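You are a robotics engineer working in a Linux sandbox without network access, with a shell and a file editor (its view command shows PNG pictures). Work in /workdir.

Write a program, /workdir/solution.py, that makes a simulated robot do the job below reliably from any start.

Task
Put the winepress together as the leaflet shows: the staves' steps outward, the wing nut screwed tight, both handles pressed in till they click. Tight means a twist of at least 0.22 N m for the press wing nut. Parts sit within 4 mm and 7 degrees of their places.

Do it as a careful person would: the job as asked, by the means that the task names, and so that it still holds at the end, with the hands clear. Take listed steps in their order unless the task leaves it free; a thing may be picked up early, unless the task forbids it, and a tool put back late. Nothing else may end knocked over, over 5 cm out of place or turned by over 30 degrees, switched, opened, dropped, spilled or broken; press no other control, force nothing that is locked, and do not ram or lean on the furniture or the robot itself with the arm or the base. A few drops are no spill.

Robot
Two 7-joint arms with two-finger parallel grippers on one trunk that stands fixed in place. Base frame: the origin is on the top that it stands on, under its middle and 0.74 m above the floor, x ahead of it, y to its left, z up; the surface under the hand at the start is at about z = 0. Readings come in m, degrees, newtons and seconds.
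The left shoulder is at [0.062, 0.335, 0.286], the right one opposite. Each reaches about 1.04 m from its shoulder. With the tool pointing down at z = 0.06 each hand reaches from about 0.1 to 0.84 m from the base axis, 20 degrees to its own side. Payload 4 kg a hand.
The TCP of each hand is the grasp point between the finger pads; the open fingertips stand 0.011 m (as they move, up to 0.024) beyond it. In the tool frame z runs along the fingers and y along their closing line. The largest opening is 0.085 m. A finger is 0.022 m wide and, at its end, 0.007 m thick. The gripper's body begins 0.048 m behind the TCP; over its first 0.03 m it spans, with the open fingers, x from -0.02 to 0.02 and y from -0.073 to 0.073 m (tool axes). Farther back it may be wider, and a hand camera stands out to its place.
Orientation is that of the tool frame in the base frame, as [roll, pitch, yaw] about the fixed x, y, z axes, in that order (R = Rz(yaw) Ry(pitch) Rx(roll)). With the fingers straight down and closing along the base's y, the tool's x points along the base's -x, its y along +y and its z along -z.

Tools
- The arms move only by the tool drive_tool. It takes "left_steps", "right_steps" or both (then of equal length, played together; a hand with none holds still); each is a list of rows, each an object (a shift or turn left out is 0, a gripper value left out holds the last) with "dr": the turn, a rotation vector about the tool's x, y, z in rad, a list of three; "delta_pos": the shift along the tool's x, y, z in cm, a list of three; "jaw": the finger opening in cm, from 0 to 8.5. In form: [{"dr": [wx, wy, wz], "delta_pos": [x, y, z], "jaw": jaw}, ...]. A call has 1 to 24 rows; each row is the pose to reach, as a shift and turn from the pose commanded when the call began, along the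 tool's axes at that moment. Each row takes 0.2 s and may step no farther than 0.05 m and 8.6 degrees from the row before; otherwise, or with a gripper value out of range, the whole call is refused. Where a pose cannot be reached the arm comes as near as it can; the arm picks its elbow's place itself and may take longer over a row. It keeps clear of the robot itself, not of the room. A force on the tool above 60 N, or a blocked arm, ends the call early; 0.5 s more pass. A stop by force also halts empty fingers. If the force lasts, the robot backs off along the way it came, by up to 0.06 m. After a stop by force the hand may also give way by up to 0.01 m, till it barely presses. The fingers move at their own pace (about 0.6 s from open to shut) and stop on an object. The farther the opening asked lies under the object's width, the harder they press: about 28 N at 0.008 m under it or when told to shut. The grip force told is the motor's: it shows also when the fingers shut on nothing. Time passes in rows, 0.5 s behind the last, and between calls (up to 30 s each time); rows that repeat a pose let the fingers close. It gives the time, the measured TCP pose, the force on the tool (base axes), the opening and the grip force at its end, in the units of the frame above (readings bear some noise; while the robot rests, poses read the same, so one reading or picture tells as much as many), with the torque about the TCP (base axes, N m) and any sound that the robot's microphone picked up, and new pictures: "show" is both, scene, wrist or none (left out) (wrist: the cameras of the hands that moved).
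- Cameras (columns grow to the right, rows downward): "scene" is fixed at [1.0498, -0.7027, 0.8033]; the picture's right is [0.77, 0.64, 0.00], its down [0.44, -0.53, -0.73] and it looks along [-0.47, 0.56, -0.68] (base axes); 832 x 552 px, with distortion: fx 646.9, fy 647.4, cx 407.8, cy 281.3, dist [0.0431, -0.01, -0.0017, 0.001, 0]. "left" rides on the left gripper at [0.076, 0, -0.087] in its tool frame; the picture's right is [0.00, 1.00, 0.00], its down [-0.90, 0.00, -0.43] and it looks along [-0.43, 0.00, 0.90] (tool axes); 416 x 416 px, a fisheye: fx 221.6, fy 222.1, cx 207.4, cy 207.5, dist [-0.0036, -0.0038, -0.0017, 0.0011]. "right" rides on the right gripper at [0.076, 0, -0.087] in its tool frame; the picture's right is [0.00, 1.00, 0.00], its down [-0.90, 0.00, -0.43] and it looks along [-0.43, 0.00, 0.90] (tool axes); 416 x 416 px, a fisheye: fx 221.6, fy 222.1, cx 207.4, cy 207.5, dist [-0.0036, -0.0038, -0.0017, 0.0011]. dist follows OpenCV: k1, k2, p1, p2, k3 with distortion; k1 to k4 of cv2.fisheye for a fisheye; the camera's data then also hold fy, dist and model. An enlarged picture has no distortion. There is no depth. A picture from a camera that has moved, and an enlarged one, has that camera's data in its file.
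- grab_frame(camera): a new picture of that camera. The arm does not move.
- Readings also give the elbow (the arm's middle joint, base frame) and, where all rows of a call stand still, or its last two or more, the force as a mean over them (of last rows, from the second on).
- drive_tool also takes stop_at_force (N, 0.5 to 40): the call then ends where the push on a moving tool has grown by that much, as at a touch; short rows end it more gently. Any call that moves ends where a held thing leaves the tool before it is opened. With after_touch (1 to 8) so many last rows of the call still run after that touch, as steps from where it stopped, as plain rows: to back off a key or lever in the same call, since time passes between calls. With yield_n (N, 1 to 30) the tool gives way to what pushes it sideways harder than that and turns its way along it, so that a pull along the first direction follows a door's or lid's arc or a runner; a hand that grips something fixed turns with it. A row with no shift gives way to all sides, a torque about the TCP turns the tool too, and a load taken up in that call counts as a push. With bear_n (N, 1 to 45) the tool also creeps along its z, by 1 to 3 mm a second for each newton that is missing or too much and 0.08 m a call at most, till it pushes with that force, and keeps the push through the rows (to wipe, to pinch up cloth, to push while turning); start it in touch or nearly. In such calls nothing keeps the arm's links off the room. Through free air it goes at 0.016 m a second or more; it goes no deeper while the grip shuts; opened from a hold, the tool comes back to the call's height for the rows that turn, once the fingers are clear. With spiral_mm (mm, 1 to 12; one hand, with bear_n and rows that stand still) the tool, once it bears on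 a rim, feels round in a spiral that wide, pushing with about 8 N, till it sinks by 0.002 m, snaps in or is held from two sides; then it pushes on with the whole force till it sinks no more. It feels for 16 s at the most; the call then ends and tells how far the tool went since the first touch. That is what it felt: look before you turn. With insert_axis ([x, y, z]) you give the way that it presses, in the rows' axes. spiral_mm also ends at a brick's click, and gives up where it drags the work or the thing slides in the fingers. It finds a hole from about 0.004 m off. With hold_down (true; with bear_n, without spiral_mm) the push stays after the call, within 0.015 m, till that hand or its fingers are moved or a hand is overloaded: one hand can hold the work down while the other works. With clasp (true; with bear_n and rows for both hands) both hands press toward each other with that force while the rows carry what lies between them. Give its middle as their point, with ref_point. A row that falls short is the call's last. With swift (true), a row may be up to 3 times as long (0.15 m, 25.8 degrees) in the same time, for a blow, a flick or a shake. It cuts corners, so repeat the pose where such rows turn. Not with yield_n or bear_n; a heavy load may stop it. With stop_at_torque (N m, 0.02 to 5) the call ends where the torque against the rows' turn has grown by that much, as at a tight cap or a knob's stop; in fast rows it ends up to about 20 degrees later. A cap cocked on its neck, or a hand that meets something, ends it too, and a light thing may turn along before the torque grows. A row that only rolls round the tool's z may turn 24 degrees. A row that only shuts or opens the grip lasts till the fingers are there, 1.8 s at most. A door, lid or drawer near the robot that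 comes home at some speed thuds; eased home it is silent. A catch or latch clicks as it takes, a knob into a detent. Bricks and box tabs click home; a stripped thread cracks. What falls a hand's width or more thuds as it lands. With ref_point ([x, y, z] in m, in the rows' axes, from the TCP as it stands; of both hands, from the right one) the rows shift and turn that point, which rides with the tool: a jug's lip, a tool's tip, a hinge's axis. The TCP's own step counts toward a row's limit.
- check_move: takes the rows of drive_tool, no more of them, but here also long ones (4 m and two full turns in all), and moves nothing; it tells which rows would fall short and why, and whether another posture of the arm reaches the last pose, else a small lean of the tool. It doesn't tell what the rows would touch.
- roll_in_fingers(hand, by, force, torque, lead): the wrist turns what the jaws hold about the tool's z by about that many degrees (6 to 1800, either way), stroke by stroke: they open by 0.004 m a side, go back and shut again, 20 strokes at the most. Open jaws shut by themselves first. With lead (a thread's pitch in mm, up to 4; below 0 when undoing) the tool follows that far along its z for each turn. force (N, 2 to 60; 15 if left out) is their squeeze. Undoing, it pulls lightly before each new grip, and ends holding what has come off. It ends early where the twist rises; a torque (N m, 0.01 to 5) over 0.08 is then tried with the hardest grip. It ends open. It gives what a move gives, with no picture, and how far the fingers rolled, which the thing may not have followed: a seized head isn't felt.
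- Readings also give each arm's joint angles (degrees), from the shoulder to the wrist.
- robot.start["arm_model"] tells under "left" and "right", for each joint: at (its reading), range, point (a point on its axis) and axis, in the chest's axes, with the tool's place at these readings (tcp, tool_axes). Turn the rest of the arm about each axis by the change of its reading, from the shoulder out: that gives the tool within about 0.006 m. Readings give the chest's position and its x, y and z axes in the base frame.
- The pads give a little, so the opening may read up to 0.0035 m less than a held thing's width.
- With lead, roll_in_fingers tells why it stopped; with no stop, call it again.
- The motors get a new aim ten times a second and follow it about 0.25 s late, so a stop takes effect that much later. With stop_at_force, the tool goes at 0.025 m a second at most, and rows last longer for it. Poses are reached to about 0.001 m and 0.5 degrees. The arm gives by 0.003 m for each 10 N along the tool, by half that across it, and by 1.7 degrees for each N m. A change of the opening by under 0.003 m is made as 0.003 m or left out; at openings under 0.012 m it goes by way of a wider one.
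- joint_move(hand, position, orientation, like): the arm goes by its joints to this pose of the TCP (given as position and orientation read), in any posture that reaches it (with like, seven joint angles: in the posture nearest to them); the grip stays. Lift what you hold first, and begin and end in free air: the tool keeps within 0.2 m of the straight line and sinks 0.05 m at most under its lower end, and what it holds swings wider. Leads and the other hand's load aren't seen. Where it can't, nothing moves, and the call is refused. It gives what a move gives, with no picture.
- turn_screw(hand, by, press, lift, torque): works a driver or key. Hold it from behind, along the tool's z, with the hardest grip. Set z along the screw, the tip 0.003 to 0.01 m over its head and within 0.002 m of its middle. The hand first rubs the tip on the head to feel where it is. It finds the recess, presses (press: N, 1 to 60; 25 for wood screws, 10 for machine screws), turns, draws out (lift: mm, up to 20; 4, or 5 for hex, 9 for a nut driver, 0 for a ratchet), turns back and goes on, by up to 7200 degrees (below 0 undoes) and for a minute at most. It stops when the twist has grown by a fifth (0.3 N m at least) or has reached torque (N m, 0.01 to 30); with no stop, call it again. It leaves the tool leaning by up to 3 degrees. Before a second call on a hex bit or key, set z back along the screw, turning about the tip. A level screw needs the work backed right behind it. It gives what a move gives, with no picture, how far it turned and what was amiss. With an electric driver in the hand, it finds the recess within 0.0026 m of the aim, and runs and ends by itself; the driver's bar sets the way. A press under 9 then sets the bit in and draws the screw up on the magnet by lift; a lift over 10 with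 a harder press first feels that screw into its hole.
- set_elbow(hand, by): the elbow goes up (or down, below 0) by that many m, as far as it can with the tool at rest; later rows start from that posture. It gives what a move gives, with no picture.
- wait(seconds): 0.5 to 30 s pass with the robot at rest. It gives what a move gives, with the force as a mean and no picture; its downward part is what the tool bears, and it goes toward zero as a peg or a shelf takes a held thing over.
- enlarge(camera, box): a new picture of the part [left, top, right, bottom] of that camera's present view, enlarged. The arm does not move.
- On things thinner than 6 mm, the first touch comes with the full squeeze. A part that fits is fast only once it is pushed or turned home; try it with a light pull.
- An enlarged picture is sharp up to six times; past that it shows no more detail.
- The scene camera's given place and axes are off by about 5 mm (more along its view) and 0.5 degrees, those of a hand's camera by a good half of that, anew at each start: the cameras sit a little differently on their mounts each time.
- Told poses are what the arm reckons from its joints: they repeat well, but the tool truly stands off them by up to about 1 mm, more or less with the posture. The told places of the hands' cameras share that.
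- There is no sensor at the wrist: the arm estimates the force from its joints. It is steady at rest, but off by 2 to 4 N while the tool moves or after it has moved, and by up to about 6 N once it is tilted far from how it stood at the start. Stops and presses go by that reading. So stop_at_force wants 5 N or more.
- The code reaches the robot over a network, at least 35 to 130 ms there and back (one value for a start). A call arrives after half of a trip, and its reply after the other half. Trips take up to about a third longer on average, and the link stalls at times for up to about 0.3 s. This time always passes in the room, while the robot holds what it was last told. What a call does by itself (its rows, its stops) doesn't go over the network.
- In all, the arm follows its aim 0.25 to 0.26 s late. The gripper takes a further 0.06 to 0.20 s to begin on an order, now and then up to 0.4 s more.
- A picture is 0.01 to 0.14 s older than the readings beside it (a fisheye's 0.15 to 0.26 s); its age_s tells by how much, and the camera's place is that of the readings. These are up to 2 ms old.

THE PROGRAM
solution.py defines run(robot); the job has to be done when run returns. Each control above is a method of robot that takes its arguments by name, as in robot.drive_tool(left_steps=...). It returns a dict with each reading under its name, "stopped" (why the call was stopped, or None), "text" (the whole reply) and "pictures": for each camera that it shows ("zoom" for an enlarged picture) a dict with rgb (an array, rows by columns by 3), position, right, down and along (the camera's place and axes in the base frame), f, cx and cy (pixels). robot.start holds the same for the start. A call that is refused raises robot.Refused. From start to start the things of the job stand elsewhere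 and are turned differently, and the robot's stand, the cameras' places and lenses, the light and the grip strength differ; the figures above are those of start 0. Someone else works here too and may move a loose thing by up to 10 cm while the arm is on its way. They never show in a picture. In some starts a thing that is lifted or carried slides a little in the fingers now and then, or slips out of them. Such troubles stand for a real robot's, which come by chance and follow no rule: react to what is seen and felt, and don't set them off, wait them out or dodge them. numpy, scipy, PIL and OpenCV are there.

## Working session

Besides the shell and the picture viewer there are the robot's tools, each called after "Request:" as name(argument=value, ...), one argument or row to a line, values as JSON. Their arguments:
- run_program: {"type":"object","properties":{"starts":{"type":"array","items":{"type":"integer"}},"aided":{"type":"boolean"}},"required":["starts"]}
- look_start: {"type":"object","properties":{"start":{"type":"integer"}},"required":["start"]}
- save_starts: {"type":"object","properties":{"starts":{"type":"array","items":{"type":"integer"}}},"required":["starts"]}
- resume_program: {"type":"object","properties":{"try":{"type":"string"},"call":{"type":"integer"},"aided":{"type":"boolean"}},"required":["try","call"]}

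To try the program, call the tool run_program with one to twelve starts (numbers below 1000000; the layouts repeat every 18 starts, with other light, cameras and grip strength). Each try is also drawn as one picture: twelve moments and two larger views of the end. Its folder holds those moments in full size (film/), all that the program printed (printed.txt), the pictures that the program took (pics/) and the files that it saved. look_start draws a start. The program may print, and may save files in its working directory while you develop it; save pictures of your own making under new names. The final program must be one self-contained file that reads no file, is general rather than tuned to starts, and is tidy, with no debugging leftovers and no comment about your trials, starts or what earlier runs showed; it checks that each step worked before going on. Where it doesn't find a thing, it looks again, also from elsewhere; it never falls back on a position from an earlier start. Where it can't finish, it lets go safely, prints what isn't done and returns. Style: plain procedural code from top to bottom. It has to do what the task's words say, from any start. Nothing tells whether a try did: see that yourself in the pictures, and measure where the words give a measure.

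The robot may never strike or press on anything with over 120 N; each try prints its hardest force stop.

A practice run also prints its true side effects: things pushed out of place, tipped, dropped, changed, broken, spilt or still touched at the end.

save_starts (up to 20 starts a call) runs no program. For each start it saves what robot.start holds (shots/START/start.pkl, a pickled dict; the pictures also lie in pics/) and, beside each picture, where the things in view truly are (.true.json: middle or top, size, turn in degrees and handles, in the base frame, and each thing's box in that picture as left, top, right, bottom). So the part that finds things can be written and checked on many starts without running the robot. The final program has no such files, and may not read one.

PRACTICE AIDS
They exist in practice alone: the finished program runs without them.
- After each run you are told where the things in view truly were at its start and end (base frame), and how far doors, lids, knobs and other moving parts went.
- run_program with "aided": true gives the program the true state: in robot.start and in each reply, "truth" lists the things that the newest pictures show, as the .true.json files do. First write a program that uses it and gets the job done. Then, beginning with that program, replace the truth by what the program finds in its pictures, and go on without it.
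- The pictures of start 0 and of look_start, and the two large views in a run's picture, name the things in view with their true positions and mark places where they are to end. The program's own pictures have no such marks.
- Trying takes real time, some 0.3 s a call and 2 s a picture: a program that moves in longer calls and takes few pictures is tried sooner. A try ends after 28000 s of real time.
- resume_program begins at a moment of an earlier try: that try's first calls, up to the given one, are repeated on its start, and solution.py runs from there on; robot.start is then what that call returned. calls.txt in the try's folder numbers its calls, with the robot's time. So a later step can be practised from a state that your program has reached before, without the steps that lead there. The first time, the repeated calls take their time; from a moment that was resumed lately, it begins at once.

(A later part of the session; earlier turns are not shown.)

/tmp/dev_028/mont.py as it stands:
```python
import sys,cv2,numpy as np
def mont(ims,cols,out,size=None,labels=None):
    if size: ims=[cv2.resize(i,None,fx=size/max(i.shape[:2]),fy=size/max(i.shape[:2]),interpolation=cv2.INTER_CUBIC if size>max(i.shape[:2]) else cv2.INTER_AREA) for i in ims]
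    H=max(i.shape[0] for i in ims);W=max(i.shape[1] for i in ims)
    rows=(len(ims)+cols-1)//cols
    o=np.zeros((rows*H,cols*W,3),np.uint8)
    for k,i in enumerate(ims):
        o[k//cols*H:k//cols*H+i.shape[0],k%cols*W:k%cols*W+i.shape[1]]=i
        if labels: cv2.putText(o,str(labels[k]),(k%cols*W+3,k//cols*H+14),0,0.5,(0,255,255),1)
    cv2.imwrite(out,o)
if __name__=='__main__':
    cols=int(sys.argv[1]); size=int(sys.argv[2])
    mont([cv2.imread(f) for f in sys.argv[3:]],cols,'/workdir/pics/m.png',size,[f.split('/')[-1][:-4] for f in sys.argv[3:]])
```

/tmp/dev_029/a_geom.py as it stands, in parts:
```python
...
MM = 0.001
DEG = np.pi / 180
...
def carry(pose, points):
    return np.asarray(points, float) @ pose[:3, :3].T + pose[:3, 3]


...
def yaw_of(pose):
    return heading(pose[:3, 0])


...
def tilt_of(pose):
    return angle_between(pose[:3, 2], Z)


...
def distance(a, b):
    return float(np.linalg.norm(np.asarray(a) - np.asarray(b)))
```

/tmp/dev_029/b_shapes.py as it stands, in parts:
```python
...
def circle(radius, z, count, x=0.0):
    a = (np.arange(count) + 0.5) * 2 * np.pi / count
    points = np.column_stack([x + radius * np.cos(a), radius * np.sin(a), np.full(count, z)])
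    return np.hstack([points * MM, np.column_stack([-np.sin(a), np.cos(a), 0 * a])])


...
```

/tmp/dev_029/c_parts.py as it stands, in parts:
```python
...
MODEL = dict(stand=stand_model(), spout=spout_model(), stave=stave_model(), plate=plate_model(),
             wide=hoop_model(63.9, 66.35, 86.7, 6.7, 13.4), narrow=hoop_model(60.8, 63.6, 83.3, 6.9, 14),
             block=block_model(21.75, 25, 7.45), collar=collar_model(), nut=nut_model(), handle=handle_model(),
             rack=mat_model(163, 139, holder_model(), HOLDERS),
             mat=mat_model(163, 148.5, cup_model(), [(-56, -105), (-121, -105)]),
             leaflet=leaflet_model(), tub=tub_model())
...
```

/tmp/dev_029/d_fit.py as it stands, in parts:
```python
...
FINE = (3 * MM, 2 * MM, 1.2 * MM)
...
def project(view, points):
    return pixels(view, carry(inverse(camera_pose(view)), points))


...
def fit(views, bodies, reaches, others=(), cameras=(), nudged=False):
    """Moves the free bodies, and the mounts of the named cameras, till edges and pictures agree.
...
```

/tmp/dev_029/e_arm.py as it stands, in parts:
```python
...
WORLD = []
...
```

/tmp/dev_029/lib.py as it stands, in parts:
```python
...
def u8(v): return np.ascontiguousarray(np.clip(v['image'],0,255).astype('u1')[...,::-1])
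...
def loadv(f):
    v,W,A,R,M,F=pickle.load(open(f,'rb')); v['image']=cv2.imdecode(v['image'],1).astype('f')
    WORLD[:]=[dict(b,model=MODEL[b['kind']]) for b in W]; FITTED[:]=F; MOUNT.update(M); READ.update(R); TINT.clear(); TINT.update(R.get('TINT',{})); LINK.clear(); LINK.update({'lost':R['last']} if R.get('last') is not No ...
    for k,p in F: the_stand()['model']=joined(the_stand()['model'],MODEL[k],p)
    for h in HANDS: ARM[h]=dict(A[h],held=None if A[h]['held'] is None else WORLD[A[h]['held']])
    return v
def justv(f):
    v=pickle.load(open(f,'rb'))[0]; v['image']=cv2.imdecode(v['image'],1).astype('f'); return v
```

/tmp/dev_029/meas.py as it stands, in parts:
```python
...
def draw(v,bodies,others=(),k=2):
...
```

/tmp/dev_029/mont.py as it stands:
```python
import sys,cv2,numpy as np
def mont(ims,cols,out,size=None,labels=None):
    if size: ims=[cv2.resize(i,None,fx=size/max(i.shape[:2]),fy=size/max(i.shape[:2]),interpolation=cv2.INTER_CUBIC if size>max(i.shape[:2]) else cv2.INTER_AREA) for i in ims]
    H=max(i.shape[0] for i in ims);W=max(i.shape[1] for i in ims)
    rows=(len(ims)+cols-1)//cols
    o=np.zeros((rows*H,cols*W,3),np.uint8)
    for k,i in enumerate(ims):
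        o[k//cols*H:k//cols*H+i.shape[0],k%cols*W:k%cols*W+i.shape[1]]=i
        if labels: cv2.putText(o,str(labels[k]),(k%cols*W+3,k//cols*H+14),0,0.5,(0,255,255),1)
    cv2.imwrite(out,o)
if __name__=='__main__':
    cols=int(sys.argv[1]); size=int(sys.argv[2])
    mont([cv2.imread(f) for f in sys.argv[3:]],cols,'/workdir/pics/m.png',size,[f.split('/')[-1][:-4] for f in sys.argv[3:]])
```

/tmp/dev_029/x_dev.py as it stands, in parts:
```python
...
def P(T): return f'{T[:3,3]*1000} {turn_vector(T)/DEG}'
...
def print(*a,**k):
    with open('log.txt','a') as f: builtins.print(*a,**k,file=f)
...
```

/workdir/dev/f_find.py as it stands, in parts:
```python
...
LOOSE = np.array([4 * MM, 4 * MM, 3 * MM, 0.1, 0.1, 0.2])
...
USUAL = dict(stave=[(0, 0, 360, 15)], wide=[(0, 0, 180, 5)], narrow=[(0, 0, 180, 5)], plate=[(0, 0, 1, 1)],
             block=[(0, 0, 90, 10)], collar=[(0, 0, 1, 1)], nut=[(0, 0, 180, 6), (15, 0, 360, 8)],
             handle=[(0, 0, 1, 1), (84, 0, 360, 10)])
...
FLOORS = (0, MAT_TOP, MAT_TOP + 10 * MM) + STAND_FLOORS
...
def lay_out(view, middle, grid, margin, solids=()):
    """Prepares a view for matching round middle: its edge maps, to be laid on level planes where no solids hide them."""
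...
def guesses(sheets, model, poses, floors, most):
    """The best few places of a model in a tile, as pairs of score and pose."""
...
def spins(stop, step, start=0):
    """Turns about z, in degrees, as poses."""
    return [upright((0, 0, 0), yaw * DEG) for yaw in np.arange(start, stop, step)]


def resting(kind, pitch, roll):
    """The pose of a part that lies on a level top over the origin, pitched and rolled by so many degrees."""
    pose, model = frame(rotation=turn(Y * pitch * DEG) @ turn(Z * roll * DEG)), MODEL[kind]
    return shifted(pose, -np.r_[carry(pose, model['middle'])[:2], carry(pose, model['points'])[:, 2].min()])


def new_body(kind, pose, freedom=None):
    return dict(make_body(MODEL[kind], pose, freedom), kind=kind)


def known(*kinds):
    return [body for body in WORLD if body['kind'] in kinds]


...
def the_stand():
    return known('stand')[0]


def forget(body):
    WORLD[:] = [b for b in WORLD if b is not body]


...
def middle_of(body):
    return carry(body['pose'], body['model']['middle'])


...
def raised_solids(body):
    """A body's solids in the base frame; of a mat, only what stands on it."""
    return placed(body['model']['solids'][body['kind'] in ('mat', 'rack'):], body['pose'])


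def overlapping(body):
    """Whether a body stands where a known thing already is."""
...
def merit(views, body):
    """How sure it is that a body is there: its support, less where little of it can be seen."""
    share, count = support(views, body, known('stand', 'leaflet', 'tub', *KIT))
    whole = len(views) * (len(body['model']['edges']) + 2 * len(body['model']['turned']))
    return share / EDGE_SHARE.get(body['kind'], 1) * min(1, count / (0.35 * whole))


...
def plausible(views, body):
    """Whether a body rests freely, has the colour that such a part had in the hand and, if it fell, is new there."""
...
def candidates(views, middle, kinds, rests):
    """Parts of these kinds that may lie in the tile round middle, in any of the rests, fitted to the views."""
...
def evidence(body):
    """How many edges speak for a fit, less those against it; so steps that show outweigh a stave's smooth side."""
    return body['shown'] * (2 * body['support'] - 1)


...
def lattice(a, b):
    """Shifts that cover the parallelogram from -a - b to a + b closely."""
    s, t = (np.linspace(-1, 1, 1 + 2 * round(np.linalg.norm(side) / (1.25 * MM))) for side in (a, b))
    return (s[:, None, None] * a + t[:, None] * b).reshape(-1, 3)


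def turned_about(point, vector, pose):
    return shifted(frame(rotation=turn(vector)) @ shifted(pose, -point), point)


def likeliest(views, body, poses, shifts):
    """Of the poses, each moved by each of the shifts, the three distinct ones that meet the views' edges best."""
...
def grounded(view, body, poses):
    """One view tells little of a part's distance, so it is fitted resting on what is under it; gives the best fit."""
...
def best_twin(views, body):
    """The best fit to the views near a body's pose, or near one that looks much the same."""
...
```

View /workdir/pics/m.png

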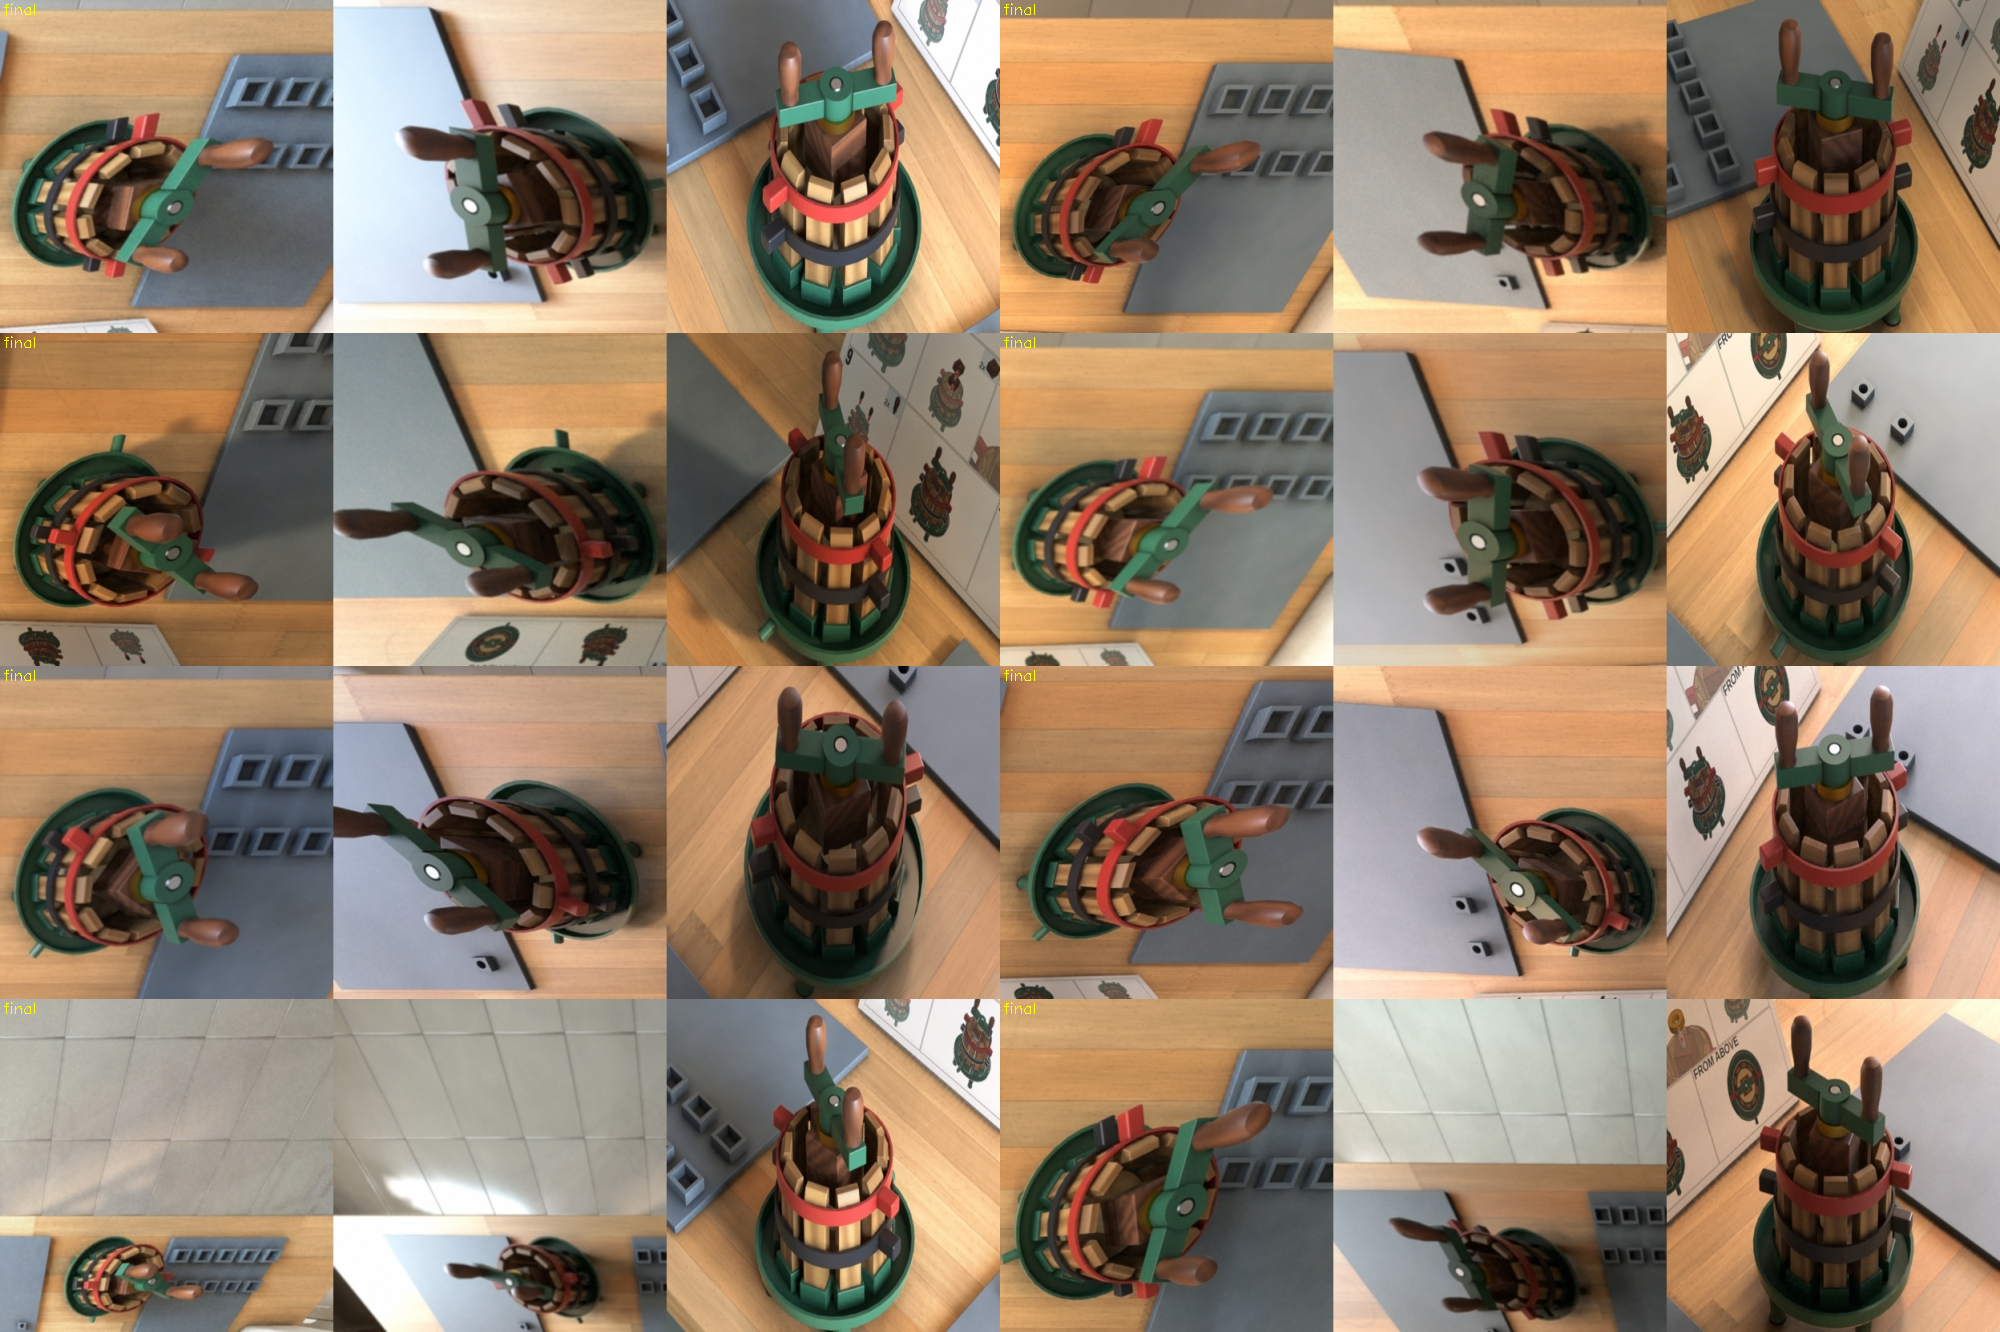

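```bash
cd /workdir; sed -n '/== 15 collar/,/== 16/p' runs/030_start32/log.txt | cut -c1-200; head -1 runs/030_start32/log.txt; ls runs/030_start32 | grep '^d.*_15_'; echo; sed -n '/== 18 handle/,$p' runs/030_start33/log.txt | cut -c1-200;  head -1 runs/030_start33/log.txt; echo; sed -n '/== 0 stave/,/== 2/p' runs/030_start22/log.txt | cut -c1-200
```

```text
== 15 collar [699s #500 1642r]
  sight [704s #503 1653r] True [-1.   -0.65 -0.72] [ -0.55   0.59 -12.  ] z 0.0 tilt 0 0.97
  take [704s #503 1653r] right [ 365.56 -241.48   31.02] cost 1.0 crowd 0.0 lean 0,0 w 38 jaw 50 
Trying again: the fingers missed the thrust collar.
  sight [725s #517 1705r] True [-5.92  5.81 -0.  ] [0. 0. 0.] z 0.0 tilt 0 0.98
  take [725s #517 1705r] right [ 366.43 -228.13   27.29] cost 2.3 crowd 0.0 lean 24,24 w 38 jaw 50 
Trying again: the fingers missed the thrust collar.
  sight [746s #531 1755r] True [-3.62 -4.84 -0.  ] [ 0.  0. 12.] z 0.0 tilt 0 0.95
  take [746s #531 1756r] right [ 366.16 -240.52   27.29] cost 2.3 crowd 0.0 lean 24,24 w 38 jaw 50 
Trying again: the fingers missed the thrust collar.
world [761s #561 1874r] collar(348,-239,6;-0,0|1.19) {}
  sight [792s #564 1887r] True [-1.53  0.13 -1.03] [-0.33  0.3  -0.  ] z 0.0 tilt 0 0.96
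  take [792s #564 1887r] right [ 346.4  -238.87   24.97] cost 1.4 crowd 0.0 lean 0,0 w 38 jaw 50 
  watch [801s #571 1908r] [ 0.6  -1.   -0.14] [ 0.37 -1.34  0.01] st [0. 0.] 0.0 collar=0.96/153
  legs 158@32 87@152 71@197
  watch [809s #578 1932r] [ 1.28  0.4  -0.68] [-0.29  1.66  0.01] st [-0.03 -0.22] 0.0 collar=0.96/165 stand=0.91/1840
  watch [810s #581 1937r] [-0.31  0.27  0.28] [ 0.25 -0.03  0.01] st [-0.03 -0.27] 0.1 collar=0.95/180 stand=0.90/1659
      [815s #583 1951r] lower r [485.4  43.9 174. ] F [-0.6  1.5  3.6] Tz -0.02 o 0.038 stopped in row 10 (right hand): the force on the tool changed by as much as was asked; the commanded pose now li
  push [815s #583 1951r] True [0.46 0.1  0.06] F [-0.6  1.5  3.6] o 0.038 q [ 32  42 -18  71  13  69   4]
  seat [817s #587 1961r] True [ 0.7  -0.12  0.6 ] [0.35 0.06 0.12] st [-0.1   0.19] collar=0.94/182 stand=0.92/1710
== 16 nut [817s #587 1961r]
world [57s #47 265r] stand(486,46,-0;84,0|0.96) mat(561,325,0;0,0|0.70) rack(560,-255,0;-0,0|0.54) leaflet(365,96,-0;-1,0|0.70) tub(368,-530,0;-0,0|0.87) plate(465,-335,9;-2,0|1.31) collar(367,-241,1;-0,1|1.17) nut(661,481,7;129,8|1.16) block(513,-119,9;82,2|1.13) block(524,-212,9;33,2|1.12) handle(465,277,16;-9,85|1.10) narrow(475,380,9;90,0|1.09) handle(446,286,16;-92,84|1.07) wide(651,244,9;3,0|0.98) {}
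d151_15_sight.jpg
d152_15_sight.jpg
d153_15_sight.jpg
d154_15_sight.jpg
d155_15_watch.jpg
d156_15_watch.jpg
d157_15_watch.jpg
d158_15_watch.jpg
d159_15_watch.jpg
d160_15_watch.jpg
d161_15_seat.jpg
d162_15_seat.jpg

== 18 handle [1016s #697 2998r]
world [1024s #712 3073r]  {'handle': 1}
world [1024s #722 3205r] handle(305,-176,40;-14,13|0.85) {}
Trying again: the handle is not where it was seen.
world [1127s #747 3344r]  {'handle': 1}
world [1127s #757 3476r] handle(304,-165,39;-77,50|0.83) {}
Trying again: the handle is not where it was seen.
world [1225s #782 3613r]  {'handle': 1}
world [1225s #792 3733r] handle(298,-66,29;-30,19|0.80) {}
Trying again: the handle is not where it was seen.
world [1328s #826 3904r] handle(418,262,19;19,85|0.93) {}
  sight [1352s #829 3913r] True [ 0.42 -1.25 -0.55] [ 0.01 -0.64 -0.74] z 15.8 tilt 84 0.93
  take [1352s #829 3913r] left [440.72 267.15  34.3 ] cost 2.5 crowd 0.0 lean 47,38 w 22 jaw 34 
  watch [1362s #836 3934r] [-0.37 -0.39 -0.72] [ 0.08 -1.65  0.1 ] st [0. 0.] 0.0 handle=0.79/53
  legs 154@34 86@148 85@196
  watch [1372s #844 3962r] [ 0.21 -1.13  0.67] [ 0.23 -0.22  0.31] st [ 0.21 -0.15] -0.1 handle=0.95/92 stand=0.84/1981
  watch [1373s #848 3969r] [-0.29  0.83 -0.3 ] [-0.11  0.14 -0.13] st [-0.44 -0.29] -0.1 handle=0.87/107 stand=0.84/2203
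  push [1377s #850 3983r] True [-0.01  0.22 -0.23] F [-0.9  0.   4.6] o 0.022 q [ 96  54  78  95 -39  40 -24]
  seat [1380s #854 3993r] True [ 1.49 -1.26  1.93] [-0.21  0.16  0.21] st [ 0.22 -0.22] handle=0.85/69 stand=0.91/951
      [1393s #864 4045r] press_handle l [547.7 -45.6 240.3] F [-1.2  0.7 13.5] Tz -0.06 o 0.0 heard: snap
  pressed [1396s #866 4058r] {'snap', 'heard'}
END [1401s #869 4069r] 19 stand [503.4  -25.04  -0.  ] [0.   0.   0.68]
    stave r 55.9 z 36.7 tilt 0.3 yaw 35.8;    stave r 55.4 z 37.1 tilt 0.3 yaw 0.4;    stave r 55.1 z 36.5 tilt 0.7 yaw 72.6;    stave r 56.0 z 36.9 tilt 0.1 yaw -36.2;    stave r 55.4 z 36.6 tilt 0.2
world [55s #47 266r] stand(504,-25,-0;1,0|0.96) mat(511,277,0;-0,0|0.76) rack(514,-304,-0;-0,0|0.51) leaflet(312,-17,0;2,0|0.75) tub(318,-578,-0;0,0|0.99) plate(408,-416,9;-3,0|1.30) collar(371,-298,9;0,1|1.25) block(448,-279,8;16,2|1.25) block(468,-188,8;35,2|1.18) nut(565,436,7;71,6|1.12) narrow(426,367,8;-179,0|1.09) handle(486,185,15;118,83|1.07) wide(596,219,10;91,0|0.91) {'handle': 1}

== 0 stave [57s #47 249r]
  sight [102s #50 259r] True [-2.12  0.28  0.06] [ -7.89   0.08 179.62] z 8.1 tilt 5 0.98
  take [102s #50 259r] right [ 607.27 -305.78  115.45] cost 2.9 crowd 0.0 lean 25,24 w 11 jaw 23 
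  watch [113s #57 282r] [-1.16  2.58 -0.13] [ -72.18    3.52 -164.  ] st [0. 0.] 0.0 stave=0.84/318
  legs 90@130
  watch [122s #62 304r] [-0.75  0.74  0.5 ] [-0.49 -0.08  0.14] st [0. 0.] 0.0 stave=0.88/311
Trying again: the stave sat awry in the fingers.
  sight [138s #75 333r] True [ 0.47  0.8  -0.98] [   1.15   -8.87 -171.56] z 8.1 tilt 6 0.96
  take [138s #75 333r] right [ 535.11 -242.47  110.81] cost 2.5 crowd 0.0 lean 6,12 w 24 jaw 36 
  watch [152s #83 357r] [-0.62  1.29 -3.67] [  24.5    -0.29 -175.36] st [0. 0.] 0.0 stave=0.76/264
  legs 160@44
  watch [158s #87 372r] [-0.84 -1.72  1.8 ] [ 0.52 -2.88  2.28] st [0. 0.] 0.0 stave=0.96/217
Trying again: the stave sat awry in the fingers.
  sight [175s #99 400r] True [ 0.67 -1.29 -2.3 ] [ 0.   -0.1  -0.63] z 8.0 tilt 0 0.98
  take [175s #99 400r] right [ 430.74 -111.03  115.55] cost 2.8 crowd 0.0 lean 24,24 w 11 jaw 23 
  watch [183s #106 414r] [-0.6  -0.22 -0.3 ] [ 0.35 -0.45 -0.56] st [0. 0.] 0.0 stave=0.90/265
  legs 98@54 97@70 79@160
  watch [195s #114 442r] [ 0.34  0.15 -0.88] [-0.35  0.81  0.49] st [-0.12  0.63] 0.0 stave=0.80/316 stand=0.94/1005
  watch [198s #117 449r] [-0.36 -0.22  0.35] [ 0.05 -1.06  0.61] st [0.24 0.23] 0.0 stave=0.94/276 stand=0.98/704
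  push [201s #119 458r] True [ 0.8  -0.15  1.97] F [-0.2 -1.6  4.7] o 0.0113 q [ 29  62   7  38 -30  81 -85]
  seat [204s #123 463r] True [ 0.43 -0.19  0.73] [-0.11  0.12 -0.43] st [0.55 0.23] stave=0.93/298 stand=0.98/547
== 1 stave [204s #123 463r]
  sight [212s #127 477r] True [ 0.3  -1.15  0.  ] [-0.   -0.    1.04] z 8.0 tilt 0 0.96
  take [212s #127 477r] right [ 612.48 -139.38  115.55] cost 2.3 crowd 0.0 lean 24,24 w 11 jaw 23 
  watch [221s #134 494r] [ 0.7  -1.81 -1.62] [ 1.32  0.53 -0.15] st [0. 0.] 0.0 stave=0.96/293
  legs 190@130 76@191
  watch [231s #142 516r] [-1.98  0.97 -0.58] [ 0.27 -1.23  1.96] st [-0.86 -1.17] 0.1 stave=0.89/175 stand=0.94/1274
  watch [233s #145 522r] [0.92 0.78 0.68] [-0.21  0.72 -0.26] st [0.58 0.91] -0.0 stave=0.93/264 stand=0.93/884
  push [237s #147 530r] True [ 0.36 -0.    1.24] F [ 0.1 -2.8  5.4] o 0.0108 q [ 47  58 -13  49  36  73  89]
  seat [239s #151 536r] True [-0.49 -1.1   0.65] [-0.42  0.33 -0.  ] st [-0.14 -0.09] stave=0.95/253 stand=0.93/736
== 2 stave [239s #151 536r]
```

```bash
cd /workdir; cat > /tmp/r5.py <<'E'
exec(open('/workdir/dev/lib.py').read())
import glob
d=sys.argv[1]; P0=np.array([float(sys.argv[2]),float(sys.argv[3]),15])/1000
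fs=sorted(glob.glob(d+'/v*_0_tile_views_*'))[:16]
loadv(fs[0]); mids=[m for mat in known('rack','mat') for m in carry(mat['pose'], [(x, y, 0) for x in (-0.115, 0.085) for y in (-0.1, 0.1)])]
ims=[]
for k,mid in enumerate(mids):
    if np.abs(mid-P0)[:2].max()>0.13: continue
    views=[justv(fs[2*k]),loadv(fs[2*k+1])]; print('tile',mid)
    sheets=[lay_out(view, mid, 2*MM, 0.11, raised_solids(the_stand())+view["solids"]) for view in views]
    for pitch,roll,period,step in USUAL['handle']:
        poses=[spin@resting('handle',pitch,roll) for spin in spins(period,step)]
        for score,pose in guesses(sheets,MODEL['handle'],poses,FLOORS[:2],14):
            b=dict(new_body('handle',pose,LOOSE)); pl=plausible(views,b); fit(views,[b],FINE,WORLD)
            if distance(middle_of(b),P0)<0.03 or b['support']>.6: print('  ',pitch,f'{score:.3f}',(middle_of(dict(b,pose=pose))*1000).round(),pl,'->',(middle_of(b)*1000).round(),f"yaw {yaw_of(b['pose'])/DEG:.0f} sup {b['support']:.2f}/{b['shown']} merit {merit(views,b):.2f} ov {overlapping(b)}")
            else: print('  ',pitch,f'{score:.3f}')
    for v in views:
        im=u8(v); cv2.circle(im,tuple(project(v,P0).astype(int)),30,(0,255,0),1); ims.append(cv2.resize(im,(500,500)))
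cv2.imwrite('/workdir/pics/m.png',np.hstack(ims[:4]))
E
python3 /tmp/r5.py runs/030_start33 418 262 | awk 'NF>2 || /tile/ {if(s)print s; s=""; print; next} {s=s" "$2}'
```

```text
tile [0.4  0.18 0.  ]
 0.142
   0 0.118 [438. 261.  34.] True -> [438. 261.  33.] yaw 1 sup 0.42/87 merit 0.42 ov False
 0.086 0.077 0.074 0.074 0.073 0.070 0.067 0.067 0.065 0.065 0.063 0.063
   84 0.268 [474. 207.  18.] True -> [474. 208.  18.] yaw 119 sup 0.87/129 merit 0.87 ov False
   84 0.217 [420. 259.  18.] True -> [419. 260.  17.] yaw 27 sup 0.51/125 merit 0.51 ov False
 0.146 0.113 0.109 0.109 0.105 0.104 0.103 0.102 0.102 0.101 0.100 0.099
tile [0.4  0.38 0.  ]
 0.086 0.077 0.076 0.074 0.068 0.063 0.061 0.060 0.059 0.056 0.056 0.054 0.050 0.047 0.174 0.143 0.141 0.126 0.122 0.121 0.118
   84 0.104 [428. 279.  10.] True -> [425. 279.   7.] yaw -73 sup 0.28/57 merit 0.29 ov False
```

View /workdir/pics/m.png

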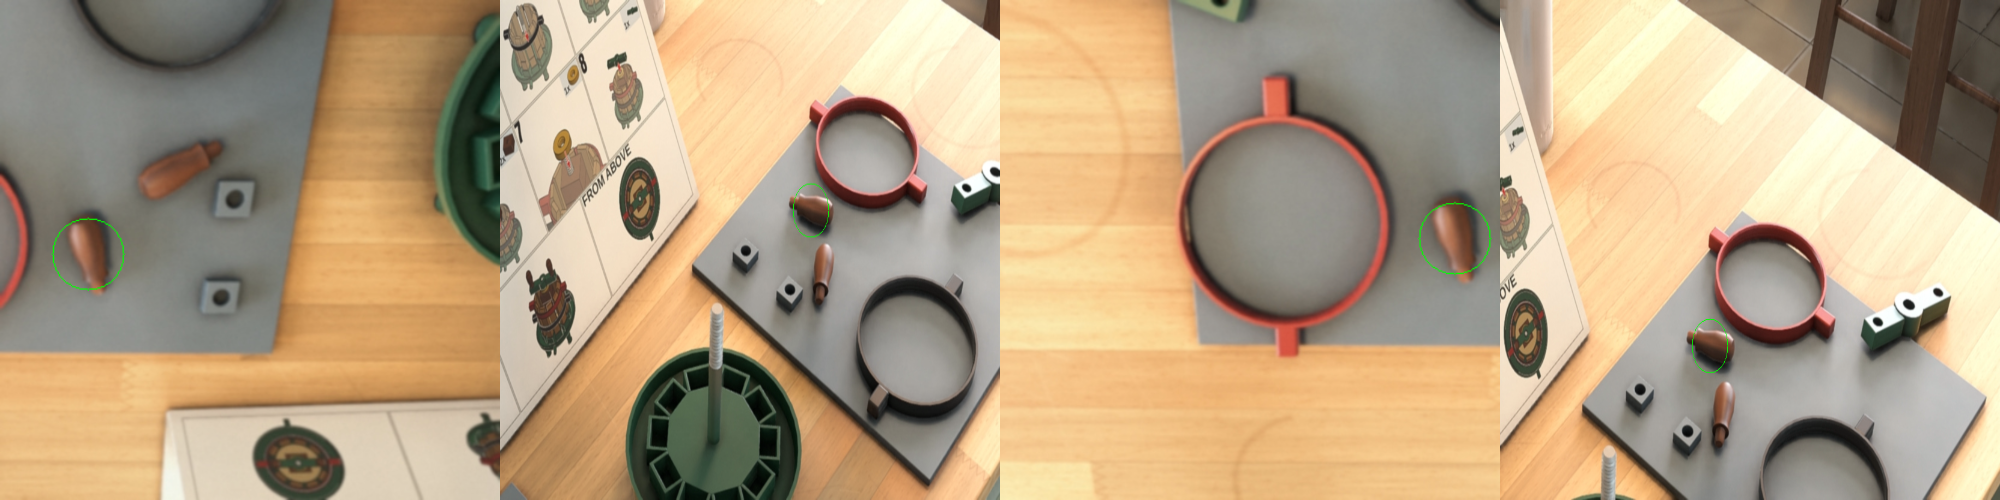

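```bash
cd /workdir; cat > /tmp/r6.py <<'E'
exec(open('/workdir/dev/lib.py').read())
import glob
d='runs/030_start33'
fs=sorted(glob.glob(d+'/v*_0_tile_views_*'))[:16]
loadv(fs[0]); mids=[m for mat in known('rack','mat') for m in carry(mat['pose'], [(x, y, 0) for x in (-0.115, 0.085) for y in (-0.1, 0.1)])]
k=int(np.argmin([distance(m,(.4,.18,0)) for m in mids]))
views=[justv(fs[2*k]),loadv(fs[2*k+1])]
ims=[]
for b in candidates(views,mids[k],{'handle':2},[USUAL]):
    t0=time.time(); t=best_twin(views,b); print(middle_of(b),yaw_of(b['pose'])/DEG,b['support'],b['score'],'->',middle_of(t),yaw_of(t['pose'])/DEG,t['support'],time.time()-t0)
    if distance(middle_of(b),(.418,.262,.018))<.01:
        for x in (b,t):
            for v in views:
                im=draw(v,[x],WORLD,4); u,w=(project(v,middle_of(b))*4).astype(int); ims.append(im[w-200:w+200,u-200:u+200])
row=np.hstack(ims)
d='runs/030_start22'; ims=[]
for f in sorted(glob.glob(d+'/v*_sight_*'))[:2]:
    v=loadv(f); hand=v['camera']
    body=min(known('stave'),key=lambda b:distance(project(v,middle_of(b)),v['c'])); forget(body)
    for flip in (0,180):
        poses = [turned_about(middle_of(body), Z * (flip + yaw) * DEG, body['pose']) for yaw in (0, -12, -8, -4, 4, 8, 12)]
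        t=grounded(v, body, poses[:1] + likeliest([v], body, poses, lattice(10 * MM * X, 10 * MM * Y)))
        print(flip,P(t['pose']),tilt_of(t['pose'])/DEG,t['support'],t['shown'],evidence(t),merit([v],t))
        ims.append(cv2.resize(draw(v,[t],WORLD,2),(400,400)))
cv2.imwrite('/workdir/pics/m.png',np.vstack([row,np.hstack(ims)]))
E
python3 /tmp/r6.py
```

```text
[0.47 0.21 0.02] 118.60017862476026 0.8682170542635659 0.2677263209830115 -> [0.47 0.21 0.02] 118.49846052977433 0.8678576367799536 1.3271596431732178
[0.42 0.26 0.02] 26.633095244127315 0.5112309630803287 0.21731806401606207 -> [0.42 0.26 0.02] -22.16434132199191 0.5671258957023123 1.2434532642364502
[0.48 0.19 0.03] -5.376415822505345 0.5082891625399315 0.1419304596526282 -> [0.48 0.19 0.03] -14.264304189877496 0.5320024909134334 1.129744052886963
0 [ 615.05 -315.15    8.  ] [-0.  -0.  -0.8] 3.708759700299709e-05 0.935915362377716 108 94.15771827358665 0.9171463008820563
180 [ 612.06 -314.37    8.  ] [ -0.    -0.   172.27] 0.000264873555962547 0.8435476622623256 102 70.08372310151442 0.8480177290548305
0 [ 535.83 -245.89    8.  ] [  0.     0.   -79.07] 0.00033391937574958115 0.9309809551144689 117 100.84954349678571 0.9309809551144689
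180 [ 535.11 -246.62    8.06] [ -5.07   4.72 108.14] 5.9400072197878995 0.948857403857656 150 134.65722115729682 0.9491960965473405
```

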